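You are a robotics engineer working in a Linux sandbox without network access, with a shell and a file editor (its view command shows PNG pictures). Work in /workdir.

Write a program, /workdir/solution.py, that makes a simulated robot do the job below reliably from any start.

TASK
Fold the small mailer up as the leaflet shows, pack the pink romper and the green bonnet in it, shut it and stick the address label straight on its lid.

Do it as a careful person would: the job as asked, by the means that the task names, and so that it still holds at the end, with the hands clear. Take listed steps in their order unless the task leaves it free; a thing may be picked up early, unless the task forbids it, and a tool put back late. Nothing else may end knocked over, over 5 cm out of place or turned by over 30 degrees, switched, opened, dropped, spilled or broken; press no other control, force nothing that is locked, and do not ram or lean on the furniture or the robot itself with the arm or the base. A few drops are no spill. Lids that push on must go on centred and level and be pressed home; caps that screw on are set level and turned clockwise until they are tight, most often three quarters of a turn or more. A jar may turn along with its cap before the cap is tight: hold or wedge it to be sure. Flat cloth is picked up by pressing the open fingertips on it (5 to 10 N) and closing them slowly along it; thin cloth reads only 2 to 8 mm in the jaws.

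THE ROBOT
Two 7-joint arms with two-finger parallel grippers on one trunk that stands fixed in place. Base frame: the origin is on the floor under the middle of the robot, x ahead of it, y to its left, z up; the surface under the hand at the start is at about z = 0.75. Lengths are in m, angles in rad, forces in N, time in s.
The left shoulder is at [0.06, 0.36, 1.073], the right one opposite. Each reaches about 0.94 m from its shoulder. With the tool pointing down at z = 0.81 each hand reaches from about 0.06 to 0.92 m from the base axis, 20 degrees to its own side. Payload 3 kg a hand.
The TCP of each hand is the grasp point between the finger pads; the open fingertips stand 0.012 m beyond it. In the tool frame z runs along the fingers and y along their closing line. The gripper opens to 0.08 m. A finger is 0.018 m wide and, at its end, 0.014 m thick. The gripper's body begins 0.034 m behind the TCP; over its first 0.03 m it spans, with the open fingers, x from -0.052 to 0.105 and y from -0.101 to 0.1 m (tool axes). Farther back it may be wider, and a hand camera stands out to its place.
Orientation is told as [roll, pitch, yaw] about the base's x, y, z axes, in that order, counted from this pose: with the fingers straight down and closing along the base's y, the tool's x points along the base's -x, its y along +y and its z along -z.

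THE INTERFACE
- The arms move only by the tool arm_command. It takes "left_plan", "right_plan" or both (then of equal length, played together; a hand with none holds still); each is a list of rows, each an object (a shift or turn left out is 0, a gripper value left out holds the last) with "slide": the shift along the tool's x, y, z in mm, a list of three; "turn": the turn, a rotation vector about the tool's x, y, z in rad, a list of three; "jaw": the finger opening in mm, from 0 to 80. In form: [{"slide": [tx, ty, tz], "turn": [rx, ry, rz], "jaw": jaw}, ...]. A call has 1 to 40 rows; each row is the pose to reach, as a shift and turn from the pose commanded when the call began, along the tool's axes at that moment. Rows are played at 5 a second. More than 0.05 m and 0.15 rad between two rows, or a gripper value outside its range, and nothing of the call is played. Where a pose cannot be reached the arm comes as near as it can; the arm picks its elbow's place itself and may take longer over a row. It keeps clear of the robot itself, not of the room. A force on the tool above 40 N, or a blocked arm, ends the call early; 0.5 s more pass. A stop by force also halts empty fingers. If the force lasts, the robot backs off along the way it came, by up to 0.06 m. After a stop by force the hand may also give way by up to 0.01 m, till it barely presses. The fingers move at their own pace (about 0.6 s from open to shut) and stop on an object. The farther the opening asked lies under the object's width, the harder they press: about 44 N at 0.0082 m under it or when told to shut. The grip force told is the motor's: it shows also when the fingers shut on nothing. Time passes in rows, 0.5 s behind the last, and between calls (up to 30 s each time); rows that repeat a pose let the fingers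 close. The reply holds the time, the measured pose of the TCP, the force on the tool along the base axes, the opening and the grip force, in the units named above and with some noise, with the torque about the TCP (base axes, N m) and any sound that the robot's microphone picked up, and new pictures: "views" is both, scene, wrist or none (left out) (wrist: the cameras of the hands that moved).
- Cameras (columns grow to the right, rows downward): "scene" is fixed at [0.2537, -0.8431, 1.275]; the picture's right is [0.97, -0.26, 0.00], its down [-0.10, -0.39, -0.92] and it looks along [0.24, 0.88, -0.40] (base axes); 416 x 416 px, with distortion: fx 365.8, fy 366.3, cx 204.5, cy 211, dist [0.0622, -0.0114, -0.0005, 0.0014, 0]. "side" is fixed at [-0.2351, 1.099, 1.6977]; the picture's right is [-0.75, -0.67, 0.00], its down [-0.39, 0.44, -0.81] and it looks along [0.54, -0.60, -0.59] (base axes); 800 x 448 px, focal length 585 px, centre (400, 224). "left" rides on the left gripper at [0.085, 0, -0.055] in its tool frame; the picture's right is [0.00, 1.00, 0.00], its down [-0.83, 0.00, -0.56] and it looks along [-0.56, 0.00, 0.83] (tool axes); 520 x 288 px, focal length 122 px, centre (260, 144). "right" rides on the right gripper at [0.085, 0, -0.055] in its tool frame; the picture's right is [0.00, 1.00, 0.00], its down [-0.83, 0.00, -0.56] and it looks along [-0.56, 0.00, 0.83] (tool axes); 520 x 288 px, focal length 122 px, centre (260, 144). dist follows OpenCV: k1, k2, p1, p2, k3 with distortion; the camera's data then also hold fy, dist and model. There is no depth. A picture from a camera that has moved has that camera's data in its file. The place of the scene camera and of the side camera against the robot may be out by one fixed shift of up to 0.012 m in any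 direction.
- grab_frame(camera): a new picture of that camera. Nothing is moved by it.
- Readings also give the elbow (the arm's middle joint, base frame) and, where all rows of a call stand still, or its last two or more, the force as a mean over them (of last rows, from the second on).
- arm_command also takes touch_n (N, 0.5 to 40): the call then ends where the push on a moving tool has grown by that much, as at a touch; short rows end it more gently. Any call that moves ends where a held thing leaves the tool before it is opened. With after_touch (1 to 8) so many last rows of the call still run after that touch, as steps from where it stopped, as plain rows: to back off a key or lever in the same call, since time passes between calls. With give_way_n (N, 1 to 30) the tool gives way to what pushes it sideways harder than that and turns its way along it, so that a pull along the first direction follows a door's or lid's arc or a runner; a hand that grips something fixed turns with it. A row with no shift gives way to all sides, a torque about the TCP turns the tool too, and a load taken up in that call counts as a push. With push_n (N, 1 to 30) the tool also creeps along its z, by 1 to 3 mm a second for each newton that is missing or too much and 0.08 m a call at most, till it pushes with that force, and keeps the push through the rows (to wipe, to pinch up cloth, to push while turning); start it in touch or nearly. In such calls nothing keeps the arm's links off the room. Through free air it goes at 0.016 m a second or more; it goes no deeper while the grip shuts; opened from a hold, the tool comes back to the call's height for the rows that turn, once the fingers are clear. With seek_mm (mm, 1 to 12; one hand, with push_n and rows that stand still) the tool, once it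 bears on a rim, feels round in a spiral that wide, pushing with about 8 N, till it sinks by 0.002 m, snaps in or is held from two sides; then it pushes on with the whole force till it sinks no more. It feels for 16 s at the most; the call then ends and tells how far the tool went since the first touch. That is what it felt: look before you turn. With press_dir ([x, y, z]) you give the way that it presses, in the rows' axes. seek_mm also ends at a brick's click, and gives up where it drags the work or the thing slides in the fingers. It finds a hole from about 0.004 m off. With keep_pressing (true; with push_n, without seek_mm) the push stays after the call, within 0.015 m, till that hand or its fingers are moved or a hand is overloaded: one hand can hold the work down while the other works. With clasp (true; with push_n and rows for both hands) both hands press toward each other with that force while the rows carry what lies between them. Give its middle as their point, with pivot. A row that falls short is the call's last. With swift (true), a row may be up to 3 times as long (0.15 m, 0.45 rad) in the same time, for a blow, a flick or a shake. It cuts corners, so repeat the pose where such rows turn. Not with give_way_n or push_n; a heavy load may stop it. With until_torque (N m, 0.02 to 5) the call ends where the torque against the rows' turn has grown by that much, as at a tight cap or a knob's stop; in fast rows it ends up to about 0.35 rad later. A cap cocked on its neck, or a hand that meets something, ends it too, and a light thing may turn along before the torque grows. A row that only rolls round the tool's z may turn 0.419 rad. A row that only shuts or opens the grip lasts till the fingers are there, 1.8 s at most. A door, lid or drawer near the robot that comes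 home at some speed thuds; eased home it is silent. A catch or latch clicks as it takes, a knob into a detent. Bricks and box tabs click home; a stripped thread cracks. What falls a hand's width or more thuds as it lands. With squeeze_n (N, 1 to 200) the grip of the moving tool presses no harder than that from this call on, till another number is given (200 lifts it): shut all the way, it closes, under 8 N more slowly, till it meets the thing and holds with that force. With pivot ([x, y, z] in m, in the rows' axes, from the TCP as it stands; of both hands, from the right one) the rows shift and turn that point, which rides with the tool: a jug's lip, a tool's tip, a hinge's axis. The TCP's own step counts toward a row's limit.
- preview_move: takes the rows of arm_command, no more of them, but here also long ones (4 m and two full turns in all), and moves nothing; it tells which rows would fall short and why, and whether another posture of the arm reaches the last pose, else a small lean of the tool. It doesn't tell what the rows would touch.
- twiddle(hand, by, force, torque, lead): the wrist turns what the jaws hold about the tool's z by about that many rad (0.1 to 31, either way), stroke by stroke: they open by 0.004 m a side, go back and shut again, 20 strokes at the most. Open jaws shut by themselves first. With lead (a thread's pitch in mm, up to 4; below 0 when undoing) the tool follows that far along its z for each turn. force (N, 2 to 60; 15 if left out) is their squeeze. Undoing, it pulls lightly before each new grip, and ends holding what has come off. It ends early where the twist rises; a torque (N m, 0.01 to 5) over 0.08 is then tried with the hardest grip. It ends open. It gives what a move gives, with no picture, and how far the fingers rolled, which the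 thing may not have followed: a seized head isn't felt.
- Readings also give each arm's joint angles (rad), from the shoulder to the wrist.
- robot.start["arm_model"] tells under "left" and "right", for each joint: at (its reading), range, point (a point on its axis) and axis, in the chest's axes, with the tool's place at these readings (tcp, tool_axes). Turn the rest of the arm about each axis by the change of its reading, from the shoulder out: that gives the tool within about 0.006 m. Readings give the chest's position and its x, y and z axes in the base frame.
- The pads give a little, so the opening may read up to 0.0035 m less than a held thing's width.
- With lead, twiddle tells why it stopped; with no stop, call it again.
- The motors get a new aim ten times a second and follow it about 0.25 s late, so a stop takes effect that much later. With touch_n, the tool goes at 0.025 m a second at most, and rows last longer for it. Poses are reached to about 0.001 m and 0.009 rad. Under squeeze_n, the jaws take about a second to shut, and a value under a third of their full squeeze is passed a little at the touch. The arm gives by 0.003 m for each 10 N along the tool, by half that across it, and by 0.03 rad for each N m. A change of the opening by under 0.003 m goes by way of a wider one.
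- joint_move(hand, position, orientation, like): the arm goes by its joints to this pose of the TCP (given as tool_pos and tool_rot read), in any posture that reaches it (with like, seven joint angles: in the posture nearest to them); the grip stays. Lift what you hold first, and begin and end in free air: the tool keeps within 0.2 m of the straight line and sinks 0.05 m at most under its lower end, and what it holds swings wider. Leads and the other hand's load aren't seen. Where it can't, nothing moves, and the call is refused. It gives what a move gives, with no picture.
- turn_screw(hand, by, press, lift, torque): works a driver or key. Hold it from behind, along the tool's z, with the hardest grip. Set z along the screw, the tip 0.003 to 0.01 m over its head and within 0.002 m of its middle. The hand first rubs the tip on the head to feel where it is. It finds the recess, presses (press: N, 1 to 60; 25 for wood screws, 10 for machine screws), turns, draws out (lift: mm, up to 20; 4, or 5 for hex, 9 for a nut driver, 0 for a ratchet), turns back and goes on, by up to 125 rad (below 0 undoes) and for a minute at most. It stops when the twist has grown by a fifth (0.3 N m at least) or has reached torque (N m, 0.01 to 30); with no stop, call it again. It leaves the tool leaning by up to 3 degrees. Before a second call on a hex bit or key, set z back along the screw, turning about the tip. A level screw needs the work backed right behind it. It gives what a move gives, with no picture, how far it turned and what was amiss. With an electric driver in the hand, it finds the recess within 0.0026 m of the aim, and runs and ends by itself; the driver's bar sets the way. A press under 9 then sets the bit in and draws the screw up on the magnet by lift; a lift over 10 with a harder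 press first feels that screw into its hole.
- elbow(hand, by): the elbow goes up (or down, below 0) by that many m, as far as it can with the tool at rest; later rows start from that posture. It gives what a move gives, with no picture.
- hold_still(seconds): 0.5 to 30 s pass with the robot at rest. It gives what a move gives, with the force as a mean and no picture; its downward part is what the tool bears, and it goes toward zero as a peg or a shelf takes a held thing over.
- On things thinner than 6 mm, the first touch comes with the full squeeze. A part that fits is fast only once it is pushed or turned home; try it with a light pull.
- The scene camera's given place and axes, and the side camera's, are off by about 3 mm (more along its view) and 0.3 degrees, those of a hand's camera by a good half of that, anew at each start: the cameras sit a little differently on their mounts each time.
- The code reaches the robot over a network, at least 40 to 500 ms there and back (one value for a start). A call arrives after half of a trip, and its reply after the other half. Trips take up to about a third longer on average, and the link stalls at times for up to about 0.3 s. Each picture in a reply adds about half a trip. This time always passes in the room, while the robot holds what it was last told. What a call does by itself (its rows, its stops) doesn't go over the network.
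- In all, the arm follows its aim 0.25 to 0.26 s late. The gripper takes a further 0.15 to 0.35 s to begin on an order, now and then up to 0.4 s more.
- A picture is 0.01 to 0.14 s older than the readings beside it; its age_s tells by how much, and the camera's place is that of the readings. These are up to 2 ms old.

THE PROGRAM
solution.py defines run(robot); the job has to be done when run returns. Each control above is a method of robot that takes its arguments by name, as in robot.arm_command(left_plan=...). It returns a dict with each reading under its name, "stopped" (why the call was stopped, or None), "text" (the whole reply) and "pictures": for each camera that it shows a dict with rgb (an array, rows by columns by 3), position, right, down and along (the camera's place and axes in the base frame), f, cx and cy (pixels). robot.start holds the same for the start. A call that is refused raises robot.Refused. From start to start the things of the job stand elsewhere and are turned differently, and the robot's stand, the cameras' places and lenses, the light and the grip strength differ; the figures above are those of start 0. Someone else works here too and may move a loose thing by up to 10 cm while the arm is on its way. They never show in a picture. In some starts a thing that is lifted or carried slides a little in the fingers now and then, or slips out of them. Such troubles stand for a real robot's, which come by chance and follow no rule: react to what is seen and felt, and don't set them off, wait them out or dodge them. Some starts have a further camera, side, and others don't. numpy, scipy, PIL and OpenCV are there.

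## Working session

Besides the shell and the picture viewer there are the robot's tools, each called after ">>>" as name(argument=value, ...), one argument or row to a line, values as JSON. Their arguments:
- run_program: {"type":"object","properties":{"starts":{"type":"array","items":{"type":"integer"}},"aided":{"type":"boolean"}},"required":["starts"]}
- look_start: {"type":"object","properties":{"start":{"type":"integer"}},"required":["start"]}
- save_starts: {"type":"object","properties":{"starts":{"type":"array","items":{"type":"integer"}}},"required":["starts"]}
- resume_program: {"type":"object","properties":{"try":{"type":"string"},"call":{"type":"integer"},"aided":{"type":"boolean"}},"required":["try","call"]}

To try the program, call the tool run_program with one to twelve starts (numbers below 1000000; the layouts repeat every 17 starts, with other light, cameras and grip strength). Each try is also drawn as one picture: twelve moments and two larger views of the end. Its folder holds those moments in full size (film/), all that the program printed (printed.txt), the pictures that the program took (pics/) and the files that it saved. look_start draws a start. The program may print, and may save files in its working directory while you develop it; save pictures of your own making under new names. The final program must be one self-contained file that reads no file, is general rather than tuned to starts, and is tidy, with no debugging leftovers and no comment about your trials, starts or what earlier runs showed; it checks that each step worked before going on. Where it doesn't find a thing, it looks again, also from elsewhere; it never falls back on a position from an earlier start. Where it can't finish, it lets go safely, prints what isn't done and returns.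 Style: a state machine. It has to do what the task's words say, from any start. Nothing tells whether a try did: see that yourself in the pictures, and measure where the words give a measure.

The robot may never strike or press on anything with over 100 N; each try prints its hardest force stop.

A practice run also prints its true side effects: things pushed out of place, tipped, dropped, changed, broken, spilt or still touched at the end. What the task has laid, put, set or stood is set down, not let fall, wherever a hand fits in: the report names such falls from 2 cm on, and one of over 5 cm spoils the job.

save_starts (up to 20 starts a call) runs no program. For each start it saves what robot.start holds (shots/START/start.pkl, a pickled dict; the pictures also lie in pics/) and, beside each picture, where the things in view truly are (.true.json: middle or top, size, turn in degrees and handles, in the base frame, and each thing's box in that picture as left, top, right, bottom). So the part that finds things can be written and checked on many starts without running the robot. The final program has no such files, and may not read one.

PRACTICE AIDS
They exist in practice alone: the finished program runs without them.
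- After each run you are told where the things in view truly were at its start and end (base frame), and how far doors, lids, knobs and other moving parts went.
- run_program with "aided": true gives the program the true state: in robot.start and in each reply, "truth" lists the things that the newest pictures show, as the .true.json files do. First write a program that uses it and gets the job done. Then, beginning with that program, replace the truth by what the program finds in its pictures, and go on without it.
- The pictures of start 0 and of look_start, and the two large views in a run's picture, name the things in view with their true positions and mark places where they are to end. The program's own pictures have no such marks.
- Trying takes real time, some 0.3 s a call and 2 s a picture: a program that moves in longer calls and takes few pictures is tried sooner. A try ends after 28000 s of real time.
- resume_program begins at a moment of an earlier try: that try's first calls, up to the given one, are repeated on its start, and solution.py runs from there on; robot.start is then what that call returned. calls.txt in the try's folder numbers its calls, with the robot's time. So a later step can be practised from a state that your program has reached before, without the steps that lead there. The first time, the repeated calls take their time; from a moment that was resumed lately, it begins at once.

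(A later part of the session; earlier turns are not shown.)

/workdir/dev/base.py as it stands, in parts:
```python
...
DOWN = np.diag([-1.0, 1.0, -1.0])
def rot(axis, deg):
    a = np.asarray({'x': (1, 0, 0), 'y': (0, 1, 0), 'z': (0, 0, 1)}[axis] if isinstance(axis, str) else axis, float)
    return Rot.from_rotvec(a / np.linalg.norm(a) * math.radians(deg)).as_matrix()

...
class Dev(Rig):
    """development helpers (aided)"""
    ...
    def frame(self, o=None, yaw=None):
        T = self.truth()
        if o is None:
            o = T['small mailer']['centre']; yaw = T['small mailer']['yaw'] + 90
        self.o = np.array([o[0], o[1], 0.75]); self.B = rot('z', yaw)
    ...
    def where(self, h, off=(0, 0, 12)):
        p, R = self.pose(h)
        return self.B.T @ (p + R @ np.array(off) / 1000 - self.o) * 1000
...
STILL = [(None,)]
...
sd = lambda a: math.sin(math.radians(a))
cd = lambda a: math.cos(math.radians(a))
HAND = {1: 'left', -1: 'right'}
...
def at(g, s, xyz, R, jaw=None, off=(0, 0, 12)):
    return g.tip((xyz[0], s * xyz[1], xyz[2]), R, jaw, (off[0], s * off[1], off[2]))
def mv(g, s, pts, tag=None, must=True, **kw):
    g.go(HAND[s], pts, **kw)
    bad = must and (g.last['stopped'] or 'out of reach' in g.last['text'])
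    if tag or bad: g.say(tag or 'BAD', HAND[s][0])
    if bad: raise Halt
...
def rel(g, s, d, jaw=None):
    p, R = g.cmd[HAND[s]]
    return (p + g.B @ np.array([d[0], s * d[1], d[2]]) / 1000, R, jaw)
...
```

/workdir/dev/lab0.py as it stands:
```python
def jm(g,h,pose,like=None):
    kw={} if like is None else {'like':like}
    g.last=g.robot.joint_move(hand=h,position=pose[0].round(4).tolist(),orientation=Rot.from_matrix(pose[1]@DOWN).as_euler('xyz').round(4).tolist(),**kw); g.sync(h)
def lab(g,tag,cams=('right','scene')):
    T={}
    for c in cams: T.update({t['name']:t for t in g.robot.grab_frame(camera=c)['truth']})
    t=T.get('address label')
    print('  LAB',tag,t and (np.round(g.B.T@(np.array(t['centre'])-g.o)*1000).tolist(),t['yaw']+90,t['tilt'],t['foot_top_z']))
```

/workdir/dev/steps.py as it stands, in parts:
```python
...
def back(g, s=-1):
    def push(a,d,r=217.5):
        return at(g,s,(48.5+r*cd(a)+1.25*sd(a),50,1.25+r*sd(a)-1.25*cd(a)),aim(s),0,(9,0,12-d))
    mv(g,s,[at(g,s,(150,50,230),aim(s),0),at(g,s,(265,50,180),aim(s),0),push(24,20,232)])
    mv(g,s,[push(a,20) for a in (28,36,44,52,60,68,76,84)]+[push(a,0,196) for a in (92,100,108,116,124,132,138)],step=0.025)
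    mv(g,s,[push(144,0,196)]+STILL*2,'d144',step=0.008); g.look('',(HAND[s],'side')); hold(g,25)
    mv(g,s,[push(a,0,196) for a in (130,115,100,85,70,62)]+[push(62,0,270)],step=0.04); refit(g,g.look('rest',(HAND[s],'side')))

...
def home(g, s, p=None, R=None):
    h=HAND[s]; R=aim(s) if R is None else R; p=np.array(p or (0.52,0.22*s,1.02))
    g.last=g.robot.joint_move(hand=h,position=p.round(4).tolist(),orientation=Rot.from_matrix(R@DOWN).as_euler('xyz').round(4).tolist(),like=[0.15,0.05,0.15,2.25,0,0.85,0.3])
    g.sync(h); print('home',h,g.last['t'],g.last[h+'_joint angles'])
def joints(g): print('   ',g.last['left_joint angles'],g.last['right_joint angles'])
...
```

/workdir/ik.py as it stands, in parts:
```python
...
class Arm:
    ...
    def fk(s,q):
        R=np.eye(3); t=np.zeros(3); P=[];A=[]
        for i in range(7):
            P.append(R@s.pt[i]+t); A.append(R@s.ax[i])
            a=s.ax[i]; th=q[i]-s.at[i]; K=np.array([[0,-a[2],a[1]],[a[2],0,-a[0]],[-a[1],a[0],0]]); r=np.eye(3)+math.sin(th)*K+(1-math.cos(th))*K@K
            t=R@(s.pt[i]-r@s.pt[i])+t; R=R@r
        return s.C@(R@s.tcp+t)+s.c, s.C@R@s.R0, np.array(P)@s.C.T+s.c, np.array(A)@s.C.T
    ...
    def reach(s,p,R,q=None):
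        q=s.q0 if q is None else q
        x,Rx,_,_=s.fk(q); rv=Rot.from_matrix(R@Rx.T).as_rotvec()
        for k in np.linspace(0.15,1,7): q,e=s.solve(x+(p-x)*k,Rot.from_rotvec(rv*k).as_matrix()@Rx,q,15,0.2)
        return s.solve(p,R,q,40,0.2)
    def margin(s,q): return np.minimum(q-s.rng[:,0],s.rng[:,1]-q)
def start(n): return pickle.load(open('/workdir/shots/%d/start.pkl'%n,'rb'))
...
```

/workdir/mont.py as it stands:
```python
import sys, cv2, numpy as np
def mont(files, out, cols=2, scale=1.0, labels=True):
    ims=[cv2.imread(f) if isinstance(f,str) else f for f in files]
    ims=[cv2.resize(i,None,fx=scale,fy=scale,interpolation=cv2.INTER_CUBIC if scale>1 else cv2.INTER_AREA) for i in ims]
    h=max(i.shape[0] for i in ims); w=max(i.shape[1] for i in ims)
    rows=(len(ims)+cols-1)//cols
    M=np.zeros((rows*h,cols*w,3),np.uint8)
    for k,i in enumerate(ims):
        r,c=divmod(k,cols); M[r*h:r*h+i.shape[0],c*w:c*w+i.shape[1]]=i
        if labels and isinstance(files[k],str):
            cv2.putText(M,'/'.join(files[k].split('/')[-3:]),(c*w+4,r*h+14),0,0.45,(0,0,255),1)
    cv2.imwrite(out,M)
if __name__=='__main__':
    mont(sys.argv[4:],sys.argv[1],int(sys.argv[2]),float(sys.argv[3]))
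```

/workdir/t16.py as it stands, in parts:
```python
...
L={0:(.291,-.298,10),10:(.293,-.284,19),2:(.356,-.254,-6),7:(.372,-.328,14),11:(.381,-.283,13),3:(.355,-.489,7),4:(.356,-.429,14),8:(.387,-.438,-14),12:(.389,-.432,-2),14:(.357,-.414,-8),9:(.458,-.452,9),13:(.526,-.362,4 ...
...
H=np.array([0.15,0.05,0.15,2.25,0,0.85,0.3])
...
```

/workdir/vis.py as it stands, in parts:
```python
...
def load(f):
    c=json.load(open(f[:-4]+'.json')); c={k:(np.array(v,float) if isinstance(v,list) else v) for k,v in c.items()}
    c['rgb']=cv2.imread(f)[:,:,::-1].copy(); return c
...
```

```bash
cd /workdir
cat > t19.py <<'E'
exec(open('/workdir/t16.py').read().split('for n,l in')[0])
L[6]=(.546,-.403,-24); L[15]=(.584,-.423,-4)
def spose(l,side,skew,rho,z=76):
    B=rot('z',l[2]); R=B@rot('x',-side*(90-rho))@rot('y',-skew)@DOWN
    return np.array([l[0],l[1],0.75])+B@np.array([-30,side*20,z])/1000-R@[0,0,0.012],R
for n,l in L.items():
    out=[]
    for s,side in ((1,1),(-1,-1),(-1,1)):
        for skew in (0,15):
            q=H.copy(); mm=9; d=9
            for z in (170,76):
                p,R=spose(l,side,skew,38,z); q,e=ARM[s].reach(p,R,q); mm=min(mm,ARM[s].margin(q).min() if e<1 else -1)
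                _,_,P,_=ARM[s].fk(q); pts=np.vstack([np.linspace(P[3],P[4],10),P[6],p]); d=min(d,np.linalg.norm(pts[:,:2]-[0.06,-0.36],axis=1)[(0 if s==1 else 9):].min())
            if mm>0.05: out.append('%s%+d/%d:%.2f d%.2f'%(HAND[s][0],side,skew,mm,d))
    print(n,l,' | '.join(out))
E
python3 t19.py
```

```text
0 (0.291, -0.298, 10) l+1/0:0.26 d0.21 | r+1/0:0.07 d0.21
10 (0.293, -0.284, 19) l+1/0:0.19 d0.21 | r-1/0:0.06 d0.22
2 (0.356, -0.254, -6) l+1/0:0.81 d0.30 | l+1/15:0.25 d0.30 | r+1/0:0.46 d0.30 | r+1/15:0.33 d0.30
7 (0.372, -0.328, 14) r-1/0:0.30 d0.29 | r-1/15:0.15 d0.26 | r+1/0:0.13 d0.25
11 (0.381, -0.283, 13) l+1/0:0.37 d0.29 | r-1/0:0.26 d0.29 | r-1/15:0.10 d0.24 | r+1/0:0.26 d0.29 | r+1/15:0.11 d0.25
3 (0.355, -0.489, 7) l+1/0:0.50 d0.18 | l+1/15:0.46 d0.15 | r-1/0:0.52 d0.31 | r-1/15:0.40 d0.31
4 (0.356, -0.429, 14) l+1/0:0.25 d0.19 | l+1/15:0.29 d0.15 | r-1/0:0.44 d0.29 | r-1/15:0.32 d0.29
8 (0.387, -0.438, -14) l+1/0:0.62 d0.29 | l+1/15:0.36 d0.24 | r-1/0:0.27 d0.30 | r-1/15:0.11 d0.25 | r+1/0:0.28 d0.30 | r+1/15:0.13 d0.25
12 (0.389, -0.432, -2) l+1/0:0.52 d0.25 | l+1/15:0.24 d0.22 | r-1/0:0.38 d0.31 | r-1/15:0.23 d0.28 | r+1/0:0.18 d0.27
14 (0.357, -0.414, -8) l+1/0:0.55 d0.25 | l+1/15:0.18 d0.22 | r-1/0:0.20 d0.27 | r-1/15:0.06 d0.23 | r+1/0:0.16 d0.26
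9 (0.458, -0.452, 9) l+1/0:0.51 d0.28 | l+1/15:0.43 d0.24 | r-1/0:0.71 d0.39 | r-1/15:0.56 d0.39 | r+1/0:0.26 d0.30 | r+1/15:0.14 d0.26
13 (0.526, -0.362, 4) l+1/0:0.61 d0.38 | l+1/15:0.27 d0.34 | r-1/0:0.69 d0.43 | r-1/15:0.53 d0.38 | r+1/0:0.60 d0.40 | r+1/15:0.44 d0.35
5 (0.547, -0.46, 0) l+1/15:0.22 d0.35 | r-1/0:0.88 d0.47 | r-1/15:0.71 d0.43 | r+1/0:0.62 d0.40 | r+1/15:0.47 d0.36
1 (0.585, -0.407, -21) l+1/15:0.39 d0.45 | r-1/0:0.67 d0.42 | r-1/15:0.53 d0.38 | r+1/0:1.03 d0.51 | r+1/15:0.85 d0.47
16 (0.568, -0.405, -8) l+1/0:0.42 d0.44 | l+1/15:0.46 d0.39 | r-1/0:0.75 d0.44 | r-1/15:0.59 d0.40 | r+1/0:0.82 d0.46 | r+1/15:0.65 d0.41
box (0.555, -0.04, 0) l+1/0:0.82 d0.58 | l+1/15:0.74 d0.58 | r-1/0:0.71 d0.43 | r-1/15:0.64 d0.41 | r+1/0:0.88 d0.58 | r+1/15:0.89 d0.58
boxn (0.5, -0.04, 0) l+1/0:0.68 d0.54 | l+1/15:0.58 d0.54 | r-1/0:0.55 d0.39 | r-1/15:0.49 d0.37 | r+1/0:0.92 d0.54 | r+1/15:0.80 d0.54
6 (0.546, -0.403, -24) l+1/0:0.34 d0.47 | l+1/15:0.49 d0.43 | r-1/0:0.52 d0.38 | r-1/15:0.39 d0.34 | r+1/0:0.93 d0.47 | r+1/15:0.76 d0.45
15 (0.584, -0.423, -4) l+1/0:0.17 d0.44 | l+1/15:0.35 d0.39 | r-1/0:0.88 d0.48 | r-1/15:0.70 d0.43 | r+1/0:0.81 d0.46 | r+1/15:0.64 d0.41
```

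```bash
cd /workdir && cat > dev/lab1.py <<'E'
def labR(s,skew,rho): return rot('x',-s*(90-rho))@rot('y',-skew)@DOWN
def under(g,s,skew,y,z,rho,J,d=0,x=-31.5):
    return at(g,s,(x,y,z),labR(s,skew,rho),J,(d*math.tan(math.radians(skew))*0,J/2,12-d))
def reaches(g,s,pts):
    h=HAND[s]; p0,R0=g.cmd[h]
    rows=[{'slide':(R0.T@(q-p0)*1000).round(2).tolist(),'turn':Rot.from_matrix(R0.T@R).as_rotvec().round(4).tolist()} for q,R,j in pts]
    r=g.robot.preview_move(**{h+'_plan':rows}); print('   pre',h,r['text'][:260].replace('\n',' / ')); return 'short' not in r['text']
def take_path(g,s,skew):
    P=lambda y,z,J,rho=38: under(g,s,skew,y,z,rho,J)
    return [P(70,170,34),P(55,89,34)],[P(21,62,34)],[P(21,66,24),P(21,69,24)],[P(21,74,14),P(20,86,7),P(17,100,0),P(14,110,0)],[P(14,170,0,50)]
def take(g,s,skew):
    A,B,C,D,E=take_path(g,s,skew); cams=(HAND[s],'scene')
    mv(g,s,A+STILL); joints(g)
    mv(g,s,B+STILL*2,'at',step=0.012)
    mv(g,s,C+STILL*3,'touch',must=False); lab(g,'touch',cams[:1])
    mv(g,s,D+STILL*4,'closed',must=False); lab(g,'closed',cams[:1])
    mv(g,s,E+STILL*3,'up',step=0.015,must=False); lab(g,'up',cams)
def lay(g,s,skew,top,d=11,rho=50):
    cams=(HAND[s],'scene')
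    E=lambda a,r,J,dz=0,dy=0: under(g,s,skew,-30+60*cd(a)+dy,top+60*sd(a)+dz,r,J,d)
    mv(g,s,[E(rho,rho,0,90),E(rho,rho,0,8)]+STILL*2,'over'); joints(g); lab(g,'over',cams[:1])
    mv(g,s,[E(rho,rho,0,-12)],'touch',must=False,touch_n=2.5,step=0.003); mv(g,s,STILL*2); lab(g,'touch',cams[:1])
    dz=g.where(HAND[s],(0,0,12-d))[2]-top-60*sd(rho); print('dz',dz)
    mv(g,s,[E(rho,rho,J,dz) for J in (8,16,24,30)]+STILL*2,'open',must=False); lab(g,'open',cams[:1])
    mv(g,s,[E(a,r,30,dz) for a,r in ((46,62),(40,74),(33,84),(26,92),(22,95))]+STILL*2,'arc',must=False,step=0.008); lab(g,'arc',cams[:1])
    mv(g,s,[E(10,95,30,dz)],'touch',must=False,touch_n=4,step=0.003)
    R=g.cmd[HAND[s]][1]; down=(R.T@[0,0,-1]).round(4).tolist()
    mv(g,s,STILL*4,'pressed',push_n=8,press_dir=down,must=False); lab(g,'pressed',cams[:1])
    p0,R=g.cmd[HAND[s]]; back=lambda J: (p0+R@[0,s*(J-30)/2000,0],R,J)
    mv(g,s,[back(J) for J in range(35,75,5)]+STILL*3,'J70',must=False,push_n=8,press_dir=down)
    lab(g,'peeled',cams[:1])
    mv(g,s,[rel(g,s,(0,0,30)),rel(g,s,(0,0,100))]+STILL,'off',step=0.015,must=False); lab(g,'off',cams)
E
cat > dev/e23.py <<'E'
def run(robot):
    g=Dev(robot); T={}
    for c in ('scene','right'): T.update({t['name']:t for t in robot.grab_frame(camera=c)['truth']})
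    t=T['address label']
    try:
        home(g,1,(0.52,0.3,1.05)); home(g,-1,(0.52,-0.3,1.05)); g.frame(t['centre'],t['yaw']+90)
        ok=[(-1,k) for k in (10,0,-12) if reaches(g,-1,sum(take_path(g,-1,k),[]))]
        if t['centre'][1]>-0.32 or not ok:
            home(g,-1,(0.42,-0.5,1.35))
            ok=[(1,k) for k in (0,-12) if reaches(g,1,sum(take_path(g,1,k),[]))]+ok
        s,skew=ok[0]; print(ok)
        if s==-1: home(g,-1,(0.52,-0.3,1.05))
        take(g,s,skew)
        m=T['small mailer']; g.frame(m['centre'],m['yaw']+90); g.frame(g.P(160 if m['centre'][0]<0.45 else 0,0,0),m['yaw']+90); lay(g,s,skew,2.5)
    except Halt: print('halted')
E
cat dev/base.py dev/steps.py dev/steps2.py dev/lab0.py dev/lab1.py dev/e23.py > solution.py; python3 -c "import ast;ast.parse(open('solution.py').read())"
```

```text
(no output)
```

>>> run_program(
  starts=[10,14],
  aided=true,
)

```text
start 10: the program ran to its end; ended at 25 s after 20 calls; force stops 0; side effects: order label is still touched; picture: runs/060_start10/film.png
truly, at the start (base frame, m): small mailer middle [0.347, 0.1, 0.751], turned -90.0 degrees; pink romper middle [0.339, 0.425, 0.758], turned -15.0 degrees; small mailer inside top [0.351, 0.1, 0.753], turned -90.0 degrees; green bonnet middle [0.352, 0.58, 0.759], turned -179.0 degrees; address label middle [0.293, -0.284, 0.825], turned -71.0 degrees; front flap middle [0.879, 0.165, 0.877], turned to 0.0 degrees (shut 0.0, open 90.0); small mailer tuck flap middle [0.583, 0.1, 0.751], turned to -0.0 degrees (shut 90.0, open 0.0); small mailer right lid wing middle [0.507, -0.016, 0.751], turned to 0.0 degrees (shut 90.0, open 0.0); mailer leaflet middle [0.99, 0.108, 1.05], turned -90.0 degrees; small mailer left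 inner wall middle [0.347, 0.307, 0.751], turned to -0.0 degrees (shut 90.0, open 0.0); small mailer lid middle [0.507, 0.1, 0.751], turned to -0.0 degrees (shut 90.0, open 0.0); small mailer left wall top middle [0.347, 0.272, 0.751], turned to -0.0 degrees (shut 90.0, open 0.0); front flap middle [0.873, 0.166, 0.793], turned to 0.0 degrees (shut 0.0, open 90.0); small mailer left outer wall middle [0.347, 0.236, 0.751], turned to -0.0 degrees (shut 90.0, open 0.0); small mailer right back ear middle [0.426, -0.021, 0.751], turned to 0.0 degrees (shut 90.0, open 0.0); bagged navy top middle [0.617, 0.527, 0.782], turned -88.0 degrees
truly, at the end (base frame, m): small mailer middle [0.347, 0.1, 0.751], turned -90.0 degrees; pink romper middle [0.339, 0.425, 0.758], turned -15.0 degrees; small mailer inside top [0.351, 0.1, 0.753], turned -90.0 degrees; green bonnet middle [0.352, 0.58, 0.759], turned -179.0 degrees; address label middle [0.46, 0.013, 0.87], turned -87.0 degrees; small mailer right back ear middle [0.426, -0.021, 0.751], turned to 0.0 degrees (shut 90.0, open 0.0); small mailer back wall middle [0.428, 0.1, 0.751], turned to -0.0 degrees (shut 90.0, open 0.0); small mailer right lid wing middle [0.507, -0.016, 0.751], turned to 0.0 degrees (shut 90.0, open 0.0); small mailer lid middle [0.507, 0.1, 0.751], turned to -0.0 degrees (shut 90.0, open 0.0); small mailer right outer wall middle [0.347, -0.036, 0.751], turned to -0.0 degrees (shut 90.0, open 0.0); small mailer right wall top middle [0.347, -0.072, 0.751], turned to -0.0 degrees (shut 90.0, open 0.0); small mailer right inner wall middle [0.347, -0.107, 0.751], turned to -0.0 degrees (shut 90.0, open 0.0); small mailer tuck flap middle [0.583, 0.1, 0.751], turned to -0.0 degrees (shut 90.0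, open 0.0); small mailer right front ear middle [0.268, -0.021, 0.751], turned to -0.0 degrees (shut 90.0, open 0.0); small mailer front wall middle [0.266, 0.1, 0.751], turned to 0.0 degrees (shut 90.0, open 0.0); small mailer left back ear middle [0.426, 0.221, 0.751], turned to 0.0 degrees (shut 90.0, open 0.0)
truly, parts that move: front flap turns from 0 (shut) to 90 (open) degrees: 0 at the start, 0 to 0 on the way, 0 at the end; small mailer tuck flap turns from 90 (shut) to 0 (open) degrees: -0 at the start, -0 to -0 on the way, -0 at the end; small mailer right lid wing turns from 90 (shut) to 0 (open) degrees: 0 at the start, 0 to 0 on the way, 0 at the end; small mailer left inner wall turns from 90 (shut) to 0 (open) degrees: -0 at the start, -0 to -0 on the way, -0 at the end; small mailer lid turns from 90 (shut) to 0 (open) degrees: -0 at the start, -0 to -0 on the way, -0 at the end; small mailer left wall top turns from 90 (shut) to 0 (open) degrees: -0 at the start, -0 to -0 on the way, -0 at the end; front flap turns from 0 (shut) to 90 (open) degrees: 0 at the start, 0 to 0 on the way, 0 at the end; small mailer left outer wall turns from 90 (shut) to 0 (open) degrees: -0 at the start, -0 to -0 on the way, -0 at the end
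home left 3.1 [0.061, -0.229, 0.065, 2.379, 0.016, 0.991, 0.117]
home right 5.5 [0.07, -0.225, 0.058, 2.379, 0.017, 0.988, 0.112]
   pre right right hand would fall short: row 10 (row 10: joint 2, 4 at its end (1 is at the shoulder); short by 0.01 m and 0.035 rad; no clear posture reaches the last pose from here; it does with the tool turned by [-0.227, 0.087, 0.087] rad about the base axes)
   pre right every row is in reach
   pre right every row is in reach
home right 8.1 [-0.372, -0.438, 0.0, 1.792, 0.002, 1.785, -0.377]
   pre left left hand would fall short: row 10 (row 10: the arm would meet the other arm; short by 0.039 m and 0.14 rad; another posture of the arm reaches the last pose)
   pre left every row is in reach
[(1, -12), (-1, 0), (-1, -12)]
    [1.056, 0.504, 0.225, 2.011, 2.642, 0.29, -1.166] [-0.372, -0.436, 0.0, 1.791, 0.0, 1.787, -0.375]
at t=15 l(-32.1 9.6 74.7) F(0.5 1.1 -0.8) w33.9 g0
touch t=17 l(-32.4 13.6 78.2) F(-0.7 1.3 0.7) w24.0 g2
  LAB touch ([0.0, 0.0, 75.0], 19.0, 0, [0.825, 0.826])
closed t=19 l(-32.5 13.3 109.3) F(-0.0 -0.3 -0.2) w0.2 g27
  LAB closed ([-0.0, -4.0, 95.0], 17.0, 40, [0.825, 0.865])
up t=22 l(-32.1 13.0 170.3) F(0.6 0.1 -1.2) w0.2 g27
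  LAB up ([0.0, 1.0, 151.0], 17.0, 53, [0.875, 0.927])
SHORT ['left hand out of reach, approached as far as the arm can: row 9 (row 9: joint 5, 6 at its end (1 is at the shoulder); short by 0.042 m and 0.035 rad)']
over t=25 l(-79.7 -76.4 138.3) F(-0.4 0.1 -0.1) w0.2 g27
halted

start 14: the program ran to its end; ended at 38 s after 34 calls; force stops 0; side effects: none; picture: runs/060_start14/film.png
truly, at the start (base frame, m): small mailer middle [0.395, -0.05, 0.751], turned -90.0 degrees; pink romper middle [0.43, 0.255, 0.758], turned 0.0 degrees; small mailer inside top [0.399, -0.05, 0.753], turned -90.0 degrees; green bonnet middle [0.389, 0.383, 0.759], turned -106.0 degrees; address label middle [0.357, -0.414, 0.825], turned -98.0 degrees; small mailer left inner wall middle [0.393, 0.157, 0.751], turned to -0.0 degrees (shut 90.0, open 0.0); small mailer left wall top middle [0.393, 0.122, 0.751], turned to -0.0 degrees (shut 90.0, open 0.0); small mailer left outer wall middle [0.394, 0.086, 0.751], turned to -0.0 degrees (shut 90.0, open 0.0); small mailer left back ear middle [0.473, 0.072, 0.751], turned to 0.0 degrees (shut 90.0, open 0.0); bagged navy top middle [0.667, 0.377, 0.782], turned -88.0 degrees; small mailer left lid wing middle [0.553, 0.067, 0.751], turned to 0.0 degrees (shut 90.0, open 0.0); small mailer right lid wing middle [0.555, -0.164, 0.751], turned to 0.0 degrees (shut 90.0, open 0.0); small mailer left front ear middle [0.314, 0.07, 0.751], turned to -0.0 degrees (shut 90.0, open 0.0); small mailer right back ear middle [0.475, -0.171, 0.751], turned to 0.0 degrees (shut 90.0, open 0.0); small mailer right inner wall middle [0.396, -0.257, 0.751], turned to -0.0 degrees (shut 90.0, open 0.0); small mailer right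 wall top middle [0.396, -0.222, 0.751], turned to -0.0 degrees (shut 90.0, open 0.0)
truly, at the end (base frame, m): small mailer middle [0.396, -0.046, 0.752], turned -89.0 degrees; pink romper middle [0.43, 0.255, 0.758], turned 0.0 degrees; small mailer inside top [0.4, -0.046, 0.753], turned -89.0 degrees; green bonnet middle [0.389, 0.383, 0.759], turned -106.0 degrees; address label middle [0.554, -0.036, 0.754], turned -86.0 degrees; small mailer lid middle [0.557, -0.043, 0.752], turned to 0.0 degrees (shut 90.0, open 0.0); small mailer back wall middle [0.478, -0.044, 0.752], turned to -0.0 degrees (shut 90.0, open 0.0); small mailer right lid wing middle [0.559, -0.158, 0.752], turned to 0.2 degrees (shut 90.0, open 0.0); small mailer right back ear middle [0.479, -0.166, 0.752], turned to 0.2 degrees (shut 90.0, open 0.0); small mailer tuck flap middle [0.633, -0.041, 0.752], turned to -0.0 degrees (shut 90.0, open 0.0); small mailer left lid wing middle [0.554, 0.073, 0.752], turned to 0.1 degrees (shut 90.0, open 0.0); small mailer right outer wall middle [0.4, -0.182, 0.752], turned to -0.0 degrees (shut 90.0, open 0.0); small mailer left back ear middle [0.473, 0.077, 0.752], turned to 0.2 degrees (shut 90.0, open 0.0); small mailer right wall top middle [0.4, -0.218, 0.752], turned to 0.0 degrees (shut 90.0, open 0.0); small mailer front wall middle [0.316, -0.048, 0.752], turned to 0.0 degrees (shut 90.0, open 0.0); small mailer left outer wall middle [0.393, 0.09, 0.752], turned to -0.0 degrees (shut 90.0, open 0.0)
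truly, parts that move: small mailer left inner wall turns from 90 (shut) to 0 (open) degrees: -0 at the start, -0 to -0 on the way, -0 at the end; small mailer left wall top turns from 90 (shut) to 0 (open) degrees: -0 at the start, -0 to -0 on the way, -0 at the end; small mailer left outer wall turns from 90 (shut) to 0 (open) degrees: -0 at the start, -0 to -0 on the way, -0 at the end; small mailer left back ear turns from 90 (shut) to 0 (open) degrees: 0 at the start, 0 to 0.2 on the way, 0.2 at the end; small mailer left lid wing turns from 90 (shut) to 0 (open) degrees: 0 at the start, 0 to 0.1 on the way, 0.1 at the end; small mailer right lid wing turns from 90 (shut) to 0 (open) degrees: 0 at the start, 0 to 0.2 on the way, 0.2 at the end; small mailer left front ear turns from 90 (shut) to 0 (open) degrees: -0 at the start, -0 to -0 on the way, -0 at the end; small mailer right back ear turns from 90 (shut) to 0 (open) degrees: 0 at the start, 0 to 0.2 on the way, 0.2 at the end
home left 1.7 [0.049, -0.225, 0.077, 2.377, 0.023, 0.99, 0.112]
home right 3.1 [0.087, -0.225, 0.04, 2.379, 0.01, 0.988, 0.12]
   pre right every row is in reach
   pre right every row is in reach
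   pre right every row is in reach
[(-1, 10), (-1, 0), (-1, -12)]
home right 4.5 [0.087, -0.225, 0.04, 2.379, 0.01, 0.988, 0.122]
    [0.049, -0.225, 0.079, 2.377, 0.021, 0.988, 0.113] [0.237, -0.037, -1.054, 2.845, 0.927, 1.059, -1.367]
at t=9 r(-32.1 -10.2 75.6) F(0.3 -0.1 -0.2) w34.5 g0
touch t=11 r(-31.6 -13.7 79.0) F(0.2 0.1 0.4) w24.2 g0
  LAB touch ([0.0, 0.0, 76.0], -8.0, 0, [0.825, 0.827])
closed t=13 r(-31.0 -14.5 110.0) F(-0.5 0.2 -0.6) w0.3 g38
  LAB closed ([0.0, 4.0, 95.0], -6.0, 39, [0.825, 0.864])
up t=16 r(-31.2 -14.7 169.8) F(1.4 0.7 0.4) w0.3 g38
  LAB up ([0.0, -1.0, 150.0], -6.0, 53, [0.874, 0.925])
over t=20 r(-30.7 -0.9 48.1) F(0.0 -0.3 0.7) w0.3 g38
    [0.049, -0.225, 0.079, 2.377, 0.021, 0.988, 0.113] [0.237, 0.482, 0.321, 2.232, 1.766, 0.36, -1.138]
  LAB over ([1.0, 13.0, 28.0], 2.0, 53, [0.753, 0.804])
touch t=22 r(-29.9 -1.3 29.5) F(1.2 0.4 -0.3) w0.3 g38 STOP row 7 (right hand): the force on the tool changed by as much as was asked; the commanded pose now lies on the row's lin
  LAB touch ([2.0, 17.0, 19.0], 1.0, 26, [0.753, 0.785])
dz -10.517450615818177
open t=26 r(-29.7 9.7 40.0) F(-0.5 0.4 -0.3) w29.6 g0
  LAB open ([1.0, 21.0, 20.0], 3.0, 30, [0.753, 0.786])
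arc t=29 r(-29.0 -9.9 6.6) F(-2.3 1.1 7.4) w29.6 g0
  LAB arc ([0.0, 14.0, 4.0], 4.0, 0, [0.753, 0.755])
touch t=30 r(-29.2 -9.6 7.2) F(-1.0 0.2 2.1) w29.8 g0 STOP row 2 (right hand): the force on the tool changed by as much as was asked; the commanded pose now lies on the row's lin
pressed t=31 r(-29.0 -9.9 6.6) F(0.3 0.2 6.6) w29.8 g0
  LAB pressed ([-1.0, 14.0, 4.0], 4.0, 0, [0.753, 0.755])
J70 t=34 r(-29.3 -28.8 8.3) F(-0.3 1.9 6.9) w70.4 g1
  LAB peeled ([-1.0, 15.0, 4.0], 4.0, 0, [0.753, 0.755])
off t=37 r(-29.1 -29.7 104.9) F(0.6 -0.7 0.3) w69.8 g0
  LAB off ([-1.0, 14.0, 4.0], 4.0, 0, [0.753, 0.755])
```

```bash
cd /workdir
head -12 runs/060_start10/calls.txt | cut -c1-150; for r in 037 039 040 041 045 051 054; do echo $r $(ls runs/${r}_start9/pics | grep png | sed 's/.png//; s/_left/l/; s/_right/r/; s/_scene/c/; s/_side/s/' | tr '\n' ' '); done; grep -n 'LOOK' runs/037_start9/printed.txt | cut -c1-150 | head -30
```

```text
1 0.1 s grab_frame
2 0.4 s grab_frame
3 3.1 s joint_move
4 5.5 s joint_move
5 5.7 s preview_move
6 5.9 s preview_move
7 6.0 s preview_move
8 8.1 s joint_move
9 8.3 s preview_move
10 8.4 s preview_move
11 13.3 s arm_command
12 15.2 s arm_command
037 042l 053r 054s 059r 060s 064r 065s 071l 072c 080l 081c 084r 089r 092r 093c 095r 096c 099r 102r 104r 105c 109r 110c 114r 115c 117r 118c 120r 121c 123r 124c 128r 129c 132l 133r 134c 137l 138r 139c 141l 142r 143c 145r 147r 150r 153r 157r 159r 160c
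039 151c 153r 155r 158r 162r 164r 166r 167c 172l 173r 174c 181r 182c 185l 190l 192l 193c 195l 196c 199l 201l 203l 204c 208l 209c 213l 214c 216l 217c 219l 220c 222s 223l 224r
040 220c 222l 223c 225l 226r 229l 230c 233r 234l 235c 237s 238l 239r
041 232c 234l 236l 239l 242l 244l 246l 247c 252l 253r 254c 255l
045 259l 260l 262l 268l 270l 271c 273l 274s 277l 278l 280l 287l 289l 290c 292l 293s 296l 298l 299c 304r 307l 308c 310c 313l 314c 317l 318c
051 259l 264r 267l 268c 270l 271c 273c 276l 277c 279l 280c 282l 283c 286l 287c 292l 293c 297l 300r 301c 303r 304c 306r 307c 310r 311c 315l 316c
054 322c 325l 327l 329l 331l 333l 335l 337l 339l 344l 345s
3:  LOOK free bw=29 fw=82 lfe=-1 rfe=-1 box[2.0, 0.0, 2.0] yaw-2 tilt0
6:  LOOK  fw=82 lbe=-2 lfe=-1 l=11 rfe=-1 tf=3 box[-1.0, -0.0, 2.0] yaw-2 tilt0
7:  LOOK rest bw=79 fw=82 lbe=-1 lfe=-1 liw=1 l=1 tf=2 box[-1.0, -0.0, 1.0] yaw-2 tilt0
12:  LOOK  lbe=-1 l=1 rbe=-1 rfe=-1 tf=2 box[0.0, -0.0, 1.0] yaw-2 tilt0
17:  LOOK  bw=76 fw=78 lbe=-1 lfe=-1 l=1 rfe=-1 box[-1.0, 0.0, 2.0] yaw0 tilt0
20:  LOOK  bw=76 fw=78 lbe=-1 lfe=-1 rbe=-1 rfe=141 box[2.0, 0.0, 2.0] yaw1 tilt0
23:  LOOK  bw=76 fw=78 lbe=-1 lfe=-1 rbe=-1 rfe=84 box[1.0, -1.0, 2.0] yaw0 tilt0
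25:  LOOK  bw=89 fw=79 lbe=-1 lfe=-1 rbe=19 rfe=84 box[1.0, -2.0, 3.0] yaw0 tilt2
27:  LOOK  bw=84 fw=79 lbe=-1 lfe=-1 rbe=88 rfe=84 box[1.0, -1.0, 3.0] yaw0 tilt2
28:  LOOK rest bw=79 fw=78 lbe=-1 lfe=-1 rbe=50 rfe=84 box[1.0, -1.0, 2.0] yaw0 tilt0
31:  LOOK  bw=79 fw=78 lbe=-1 lfe=-1 rbe=50 rfe=84 box[1.0, -1.0, 2.0] yaw0 tilt0
33:  LOOK  bw=78 fw=77 lbe=-1 lfe=-1 rbe=139 rfe=84 box[2.0, -1.0, 1.0] yaw0 tilt0
34:  LOOK rest bw=74 fw=78 lbe=-1 lfe=-1 rbe=82 rfe=84 box[1.0, -1.0, 2.0] yaw0 tilt0
38:  LOOK  bw=74 fw=70 lbe=-1 lfe=-1 liw=3 low=3 lwt=4 rbe=82 rfe=84 row=2 rwt=1 box[-1.0, 4.0, 49.0] yaw0 tilt16
40:  LOOK  bw=74 fw=78 lbe=-1 lfe=-1 low=1 lwt=1 rbe=82 rfe=84 riw=6 row=40 rwt=7 box[-0.0, -1.0, 2.0] yaw0 tilt0
42:  LOOK  bw=74 fw=78 lbe=-1 lfe=-1 low=1 lwt=1 rbe=82 rfe=84 riw=6 row=56 rwt=6 box[-0.0, -1.0, 2.0] yaw0 tilt0
44:  LOOK  bw=72 fw=80 lbe=-1 lfe=-1 low=1 lwt=1 rbe=87 rfe=88 riw=5 row=85 rwt=6 box[-0.0, -1.0, 3.0] yaw0 tilt2
47:  LOOK  bw=72 fw=90 lbe=-1 lfe=-1 low=1 lwt=1 rbe=90 rfe=90 riw=12 row=90 rwt=35 box[-0.0, -1.0, 2.0] yaw0 tilt0
48:  LOOK released bw=72 fw=86 lbe=-1 lfe=-1 rbe=90 rfe=90 riw=11 row=90 rwt=35 box[-0.0, 0.0, 1.0] yaw0 tilt0
50:  LOOK  bw=76 fw=84 rbe=90 rfe=90 riw=9 row=90 rwt=33 box[-0.0, 5.0, 2.0] yaw0 tilt0
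52:  LOOK  bw=91 fw=84 l=2 rbe=90 rfe=90 riw=10 row=90 rwt=34 box[-1.0, 4.0, 1.0] yaw0 tilt0
54:  LOOK  bw=90 fw=83 l=2 rbe=90 rfe=90 riw=10 row=90 rwt=78 box[-1.0, 4.0, 1.0] yaw0 tilt0
56:  LOOK  bw=91 fw=83 l=2 rbe=90 rfe=89 riw=50 row=90 rwt=92 box[-1.0, 4.0, 1.0] yaw0 tilt0
59:  LOOK  bw=91 fw=83 l=1 rbe=90 rfe=90 riw=112 row=90 rwt=68 box[-0.0, 2.0, 2.0] yaw1 tilt0
61:  LOOK  bw=91 fw=83 l=1 rbe=90 rfe=90 riw=110 row=90 rwt=70 box[-0.0, 2.0, 1.0] yaw1 tilt0
64:  LOOK  bw=91 fw=83 l=1 rbe=89 rfe=89 riw=91 row=89 rwt=79 box[-0.0, 2.0, 1.0] yaw1 tilt0
65:  LOOK rest bw=90 lbe=-1 l=2 rbe=86 rfe=84 riw=64 row=51 rwt=50 box[-2.0, 2.0, 2.0] yaw0 tilt0
```

```bash
cd /workdir && python3 - <<'E'
from mont import mont
P=lambda r,n:'/workdir/runs/%s_start9/pics/%s.png'%(r,n)
mont([P('037','071_left'),P('037','104_right'),P('039','172_left'),P('039','173_right'),P('041','252_left'),P('041','253_right'),P('045','277_left'),P('051','315_left'),P('054','344_left')],'/workdir/v/a.png',3,1.0)
E
```

```text
(no output)
```

View /workdir/v/a.png

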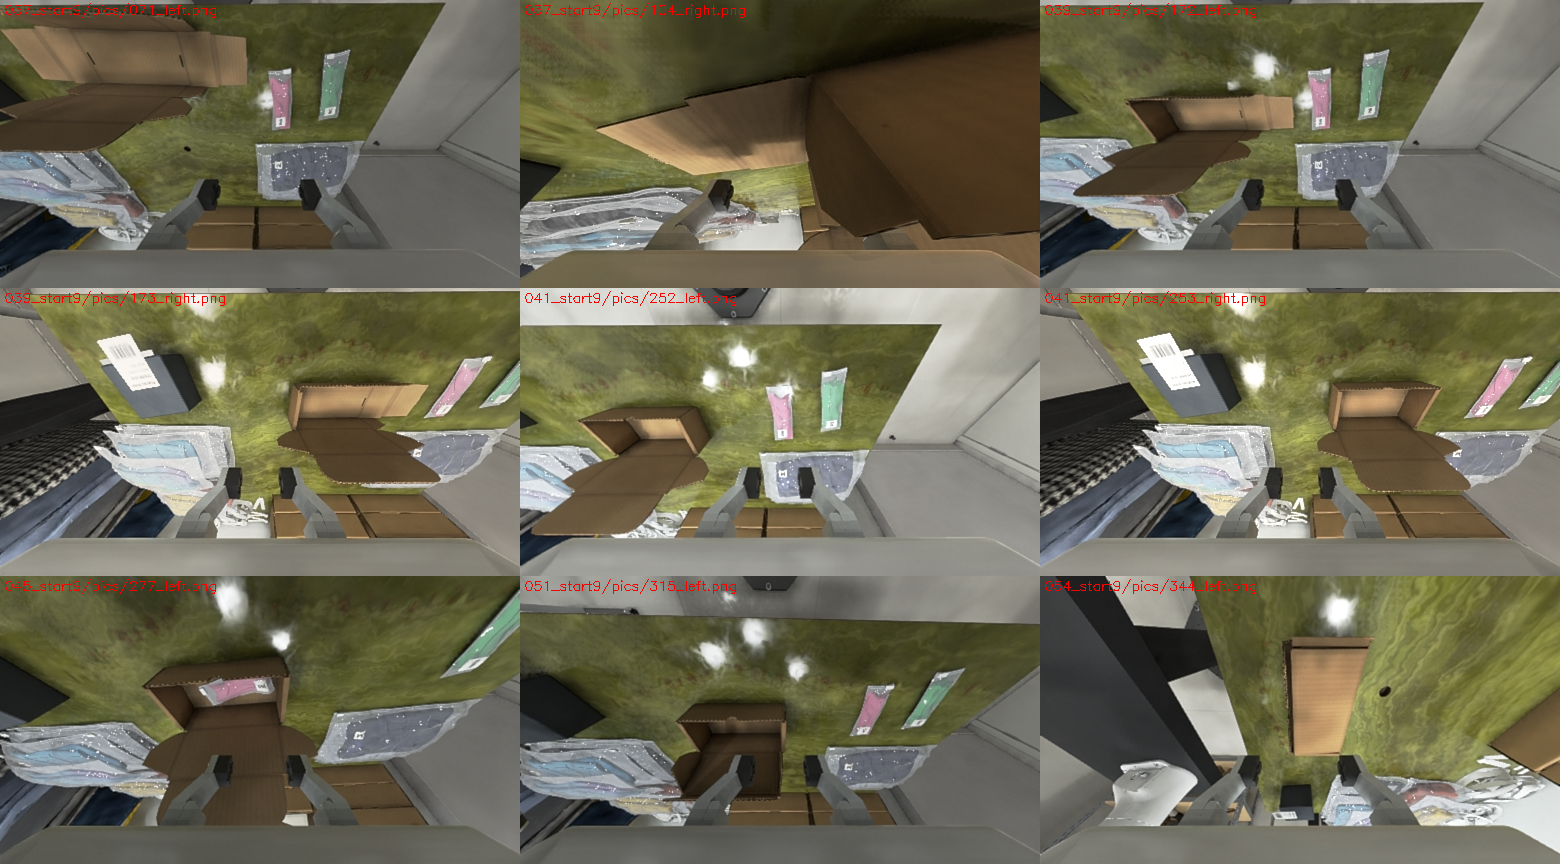

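```bash
cd /workdir && cat > t20.py <<'E'
exec(open('/workdir/ik.py').read())
import glob
for n in range(17):
    T={}
    for f in glob.glob('/workdir/shots/%d/pics/*.true.json'%n):
        for t in json.load(open(f))['things']: T[t['name']]=t
    m=T['small mailer']; o=np.array(m['centre'])*1000; s='%2d %s %+d'%(n,o.round().astype(int).tolist(),m['yaw']+90)
    def bb(t,c=None):
        c=np.array(t['centre'])*1000 if c is None else c
        P=np.array([[a*t['size'][0]*500,b*t['size'][1]*500,0] for a in(-1,1) for b in(-1,1)])@rot('z',t['yaw']).T+c-o
        return 'X%d..%d Y%d..%d'%(P[:,0].min(),P[:,0].max(),P[:,1].min(),P[:,1].max())
    l=T['address label']; f=dict(size=[.118,.120],yaw=l['yaw']); s+=' feeder '+bb(f,np.array(l['centre'])*1000+rot('z',l['yaw']+90)@[43.5,0,0])
    for k in('pink romper','green bonnet'): s+=' | '+bb(T[k])
    print(s)
    if n in(0,9,16):
        for k,t in T.items():
            if 'mailer' not in k and 'size' in t and k not in('pink romper','green bonnet','address label'): print('      ',k,bb(t),t.get('foot_top_z'))
print(start(9)['arm_model']['left'].keys(), start(9).keys())
E
python3 t20.py
```

```text
 0 [341, 100, 751] +2 feeder X-76..62 Y-458..-321 | X-61..89 Y283..344 | X-91..47 Y364..509
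       bagged navy top X147..404 Y255..598 [0.753, 0.811]
       bagged checked shirt X202..459 Y275..606 [0.75, 0.776]
 1 [597, -50, 751] +0 feeder X-48..105 Y-449..-296 | X-46..106 Y284..355 | X-27..45 Y372..525
 2 [414, 99, 751] -3 feeder X-80..51 Y-422..-292 | X-134..20 Y451..526 | X-88..68 Y306..419
 3 [397, -100, 751] +0 feeder X-65..67 Y-449..-317 | X-41..107 Y278..331 | X-12..80 Y357..514
 4 [397, -50, 751] +0 feeder X-71..73 Y-440..-296 | X-78..78 Y289..394 | X-126..22 Y420..475
 5 [547, -100, 751] +0 feeder X-16..103 Y-419..-301 | X-32..120 Y306..375 | X-66..-1 Y390..543
 6 [597, -50, 751] +0 feeder X-90..67 Y-448..-292 | X-57..91 Y304..359 | X-117..39 Y390..499
 7 [418, 49, 751] +0 feeder X-76..68 Y-438..-294 | X-62..88 Y286..349 | X-74..14 Y365..522
 8 [397, -50, 751] +0 feeder X-40..104 Y-470..-326 | X-37..115 Y280..345 | X-30..34 Y372..525
 9 [488, -49, 751] -1 feeder X-55..81 Y-463..-328 | X-38..114 Y287..358 | X-70..84 Y404..479
10 [347, 100, 751] +0 feeder X-88..63 Y-445..-294 | X-86..70 Y280..369 | X-69..79 Y452..507
11 [389, 100, 751] +3 feeder X-37..106 Y-444..-302 | X-32..120 Y301..372 | X-60..80 Y389..532
12 [387, -51, 751] -2 feeder X-16..107 Y-443..-321 | X-64..92 Y280..367 | X-61..45 Y384..541
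13 [547, 0, 751] +0 feeder X-41..86 Y-422..-295 | X-41..107 Y278..331 | X-31..125 Y356..455
14 [395, -50, 751] +0 feeder X-62..72 Y-436..-303 | X-39..109 Y278..331 | X-51..39 Y354..511
15 [597, -50, 751] +0 feeder X-33..94 Y-439..-312 | X-48..100 Y291..344 | X-104..52 Y375..472
16 [588, -50, 751] +2 feeder X-44..90 Y-427..-294 | X-85..71 Y288..381 | X-42..110 Y407..472
       label feeder X-43..89 Y-427..-292 [0.75, 0.825]
dict_keys(['at', 'range', 'point', 'axis', 'slides', 'tcp', 'tool_axes']) dict_keys(['stopped', 'text', 't', 'left_tool_pos', 'left_tool_rot', 'left_wrist_force', 'left_wrist_torque', 'left_width', 'left_finger_force', 'left_joint angles', 'left_elbow', 'right_tool_pos', 'right_tool_rot', 'right_wrist_force', 'right_wrist_torque', 'right_width', 'right_finger_force', 'right_joint angles', 'right_elbow', 'chest position', 'chest axes', 'pictures', 'arm_model'])
```

```bash
cd /workdir && cat runs/*/log.txt | grep -i -E 'stopp|heard|sound' | sed 's/row [0-9]*/row N/; s/[0-9.]\+/#/g' | sort | uniq -c | sort -rn | cut -c1-260 | head -20; cat runs/054_start9/printed.txt | cut -c1-170; cat runs/041_start9/printed.txt | cut -c1-170
```

```text
     12 stopped in row N (left hand): the force on the tool changed by as much as was asked; the commanded pose now lies on the row's line, as far along as the tool got
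      9 stopped in row N (right hand): the force on the tool changed by as much as was asked; the commanded pose now lies on the row's line, as far along as the tool got
      8 stopped in row N (right hand): the force on the tool passed its limit at # N (the readings are from after the stop); the commanded pose is now the measured one
      7 stopped in row N (left hand): the force on the tool passed its limit at # N (the readings are from after the stop); the commanded pose is now the measured one
      4 stopped in row N (right hand): the held thing left the tool; the commanded pose is now the measured one
      3 heard: click
      2 stopped in row N (left hand): the held thing left the tool; the commanded pose is now the measured one
      1 stopped in row N (left hand): the arm was blocked (arm near the other arm); the commanded pose is now the measured one
s0 t=574 l(47.8 1.1 179.6) F(-0.0 -0.1 0.6) w31.7 g0
land t=576 l(39.9 1.1 157.4) F(0.3 -0.1 3.1) w32.1 g0
  LOOK  bw=88 fw=88 lbe=89 liw=92 llw=86 low=90 lwt=88 l=3 rlw=90 rwt=83 tf=87 box[0.0, 0.0, 1.0] yaw1 tilt0
w10 t=579 l(20.9 1.0 147.9) F(0.3 0.2 3.1) w32.1 g0
  LOOK  bw=90 fw=88 liw=92 llw=86 low=90 lwt=88 l=9 rlw=90 row=90 rwt=83 tf=96 box[-3.0, 0.0, 1.0] yaw1 tilt0
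w15 t=581 l(18.1 0.7 132.2) F(1.1 0.9 5.1) w32.1 g2
  LOOK  bw=91 fw=88 liw=92 llw=86 low=90 lwt=87 l=10 rlw=90 row=90 rwt=83 tf=124 box[-3.0, 0.0, 1.0] yaw1 tilt0
c38 t=584 l(-4.2 0.7 115.6) F(-0.9 -1.8 6.0) w32.6 g3
  LOOK  bw=91 fw=88 lfe=89 liw=92 llw=87 low=90 lwt=87 l=32 rlw=90 rwt=83 tf=127 box[-4.0, 0.0, 1.0] yaw2 tilt0
c63 t=587 l(-20.6 0.5 90.3) F(-0.5 0.0 5.0) w32.9 g4
  LOOK  bw=91 fw=88 lfe=89 liw=92 llw=88 lwt=87 l=58 riw=96 rlw=90 rwt=83 tf=126 box[-4.0, 0.0, 1.0] yaw2 tilt0
    [0.759, 0.456, -0.072, 2.136, -0.852, 0.33, -0.056] [-0.138, 0.105, -0.026, 2.402, 1.393, 0.986, 0.396]
open t=590 l(-41.2 0.8 87.3) F(0.8 0.4 4.7) w64.3 g0
  LOOK  bw=91 fw=83 lfe=89 liw=92 llw=89 lwt=87 l=66 rfe=89 rlw=89 rwt=83 tf=101 box[-10.0, 0.0, 1.0] yaw1 tilt0
p90 t=593 l(-51.3 0.8 66.1) F(-0.9 0.5 4.7) w64.2 g0
  LOOK  bw=91 fw=82 lfe=89 liw=92 llw=89 lwt=87 l=91 rfe=89 rlw=89 rwt=83 tf=88 box[-15.0, 0.0, 1.0] yaw1 tilt0
  LOOK eased bw=91 fw=82 lfe=89 liw=92 llw=89 lwt=87 l=82 rfe=89 rlw=89 rwt=83 tf=95 box[-15.0, 0.0, 1.0] yaw1 tilt0
p90 t=597 l(-51.2 -0.1 66.9) F(-0.4 1.8 3.0) w64.2 g0
  LOOK rest bw=91 fw=82 lfe=89 liw=92 llw=89 low=90 lwt=87 l=84 rlw=89 rwt=83 tf=94 box[-15.0, -1.0, 1.0] yaw1 tilt0
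FRAME [ 0.5516 -0.0351] 1.37
i90 t=418 l(-12.2 87.0 70.0) F(0.5 0.3 1.4) w69.6 g0
  LOOK  fw=90 lbe=90 lfe=90 liw=10 low=90 lwt=79 rfe=89 riw=96 row=90 rwt=84 box[0.0, 0.0, 2.0] yaw1 tilt0
i135 t=422 l(-12.4 83.8 26.8) F(0.1 -1.4 1.0) w46.9 g0
  LOOK  fw=90 lbe=89 lfe=89 liw=40 low=90 lwt=98 rbe=89 rfe=89 riw=96 row=90 rwt=84 box[-1.0, 0.0, 1.0] yaw1 tilt0
j28 t=424 l(-12.0 91.8 26.8) F(-0.2 -1.8 0.6) w28.2 g1
shut t=426 l(-10.7 101.0 29.7) F(-1.2 2.4 7.5) w9.0 g39
  LOOK  fw=90 lbe=90 lfe=90 liw=111 low=90 lwt=69 rbe=89 rfe=89 riw=96 row=90 rwt=83 box[0.0, 1.0, 1.0] yaw1 tilt0
z15 t=430 l(-10.2 100.9 22.2) F(-3.5 3.5 15.9) w9.5 g10 | heard: click
  LOOK  fw=90 lbe=90 lfe=90 liw=94 low=90 lwt=87 rbe=89 rfe=89 riw=96 row=90 rwt=83 box[0.0, 0.0, 1.0] yaw1 tilt0
open t=432 l(-10.3 100.9 22.1) F(1.7 0.8 5.2) w30.7 g0
  LOOK  fw=90 lbe=90 lfe=90 liw=91 low=90 lwt=88 rbe=89 rfe=89 riw=96 row=90 rwt=83 box[0.0, 0.0, 1.0] yaw1 tilt0
  LOOK rest bw=87 fw=90 lwt=88 rbe=89 rfe=89 riw=96 row=90 rwt=83 box[0.0, 1.0, 2.0] yaw1 tilt0
home right 442.0 [0.098, -0.138, 0.194, 2.365, 0.033, 0.913, 0.272]
home left 443.9 [0.101, -0.253, 0.115, 2.608, 0.045, 0.782, 0.182]
  LOOK free lfe=89 liw=91 low=90 lwt=88 rbe=89 rfe=89 riw=96 row=90 rwt=83 tf=-1 box[-3.0, -1.0, 1.0] yaw1 tilt0
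  frame 0.5520 -0.0357 1.1 n=3
  LOOK  liw=91 low=90 lwt=88 rbe=89 riw=96 row=90 rwt=83 tf=-1 box[-0.0, -0.0, 1.0] yaw1 tilt0
{'name': 'pink romper', 'centre': [0.526, 0.274, 0.758], 'size': [0.148, 0.053, 0.017], 'yaw': 7.0, 'tilt': 0, 'foot_top_z': [0.75, 0.767]}
{'name': 'green bonnet', 'centre': [0.495, 0.393, 0.759], 'size': [0.148, 0.053, 0.018], 'yaw': 9.0, 'tilt': 3, 'foot_top_z': [0.748, 0.769]}
FRAME [ 0.552  -0.0357] 1.11
```

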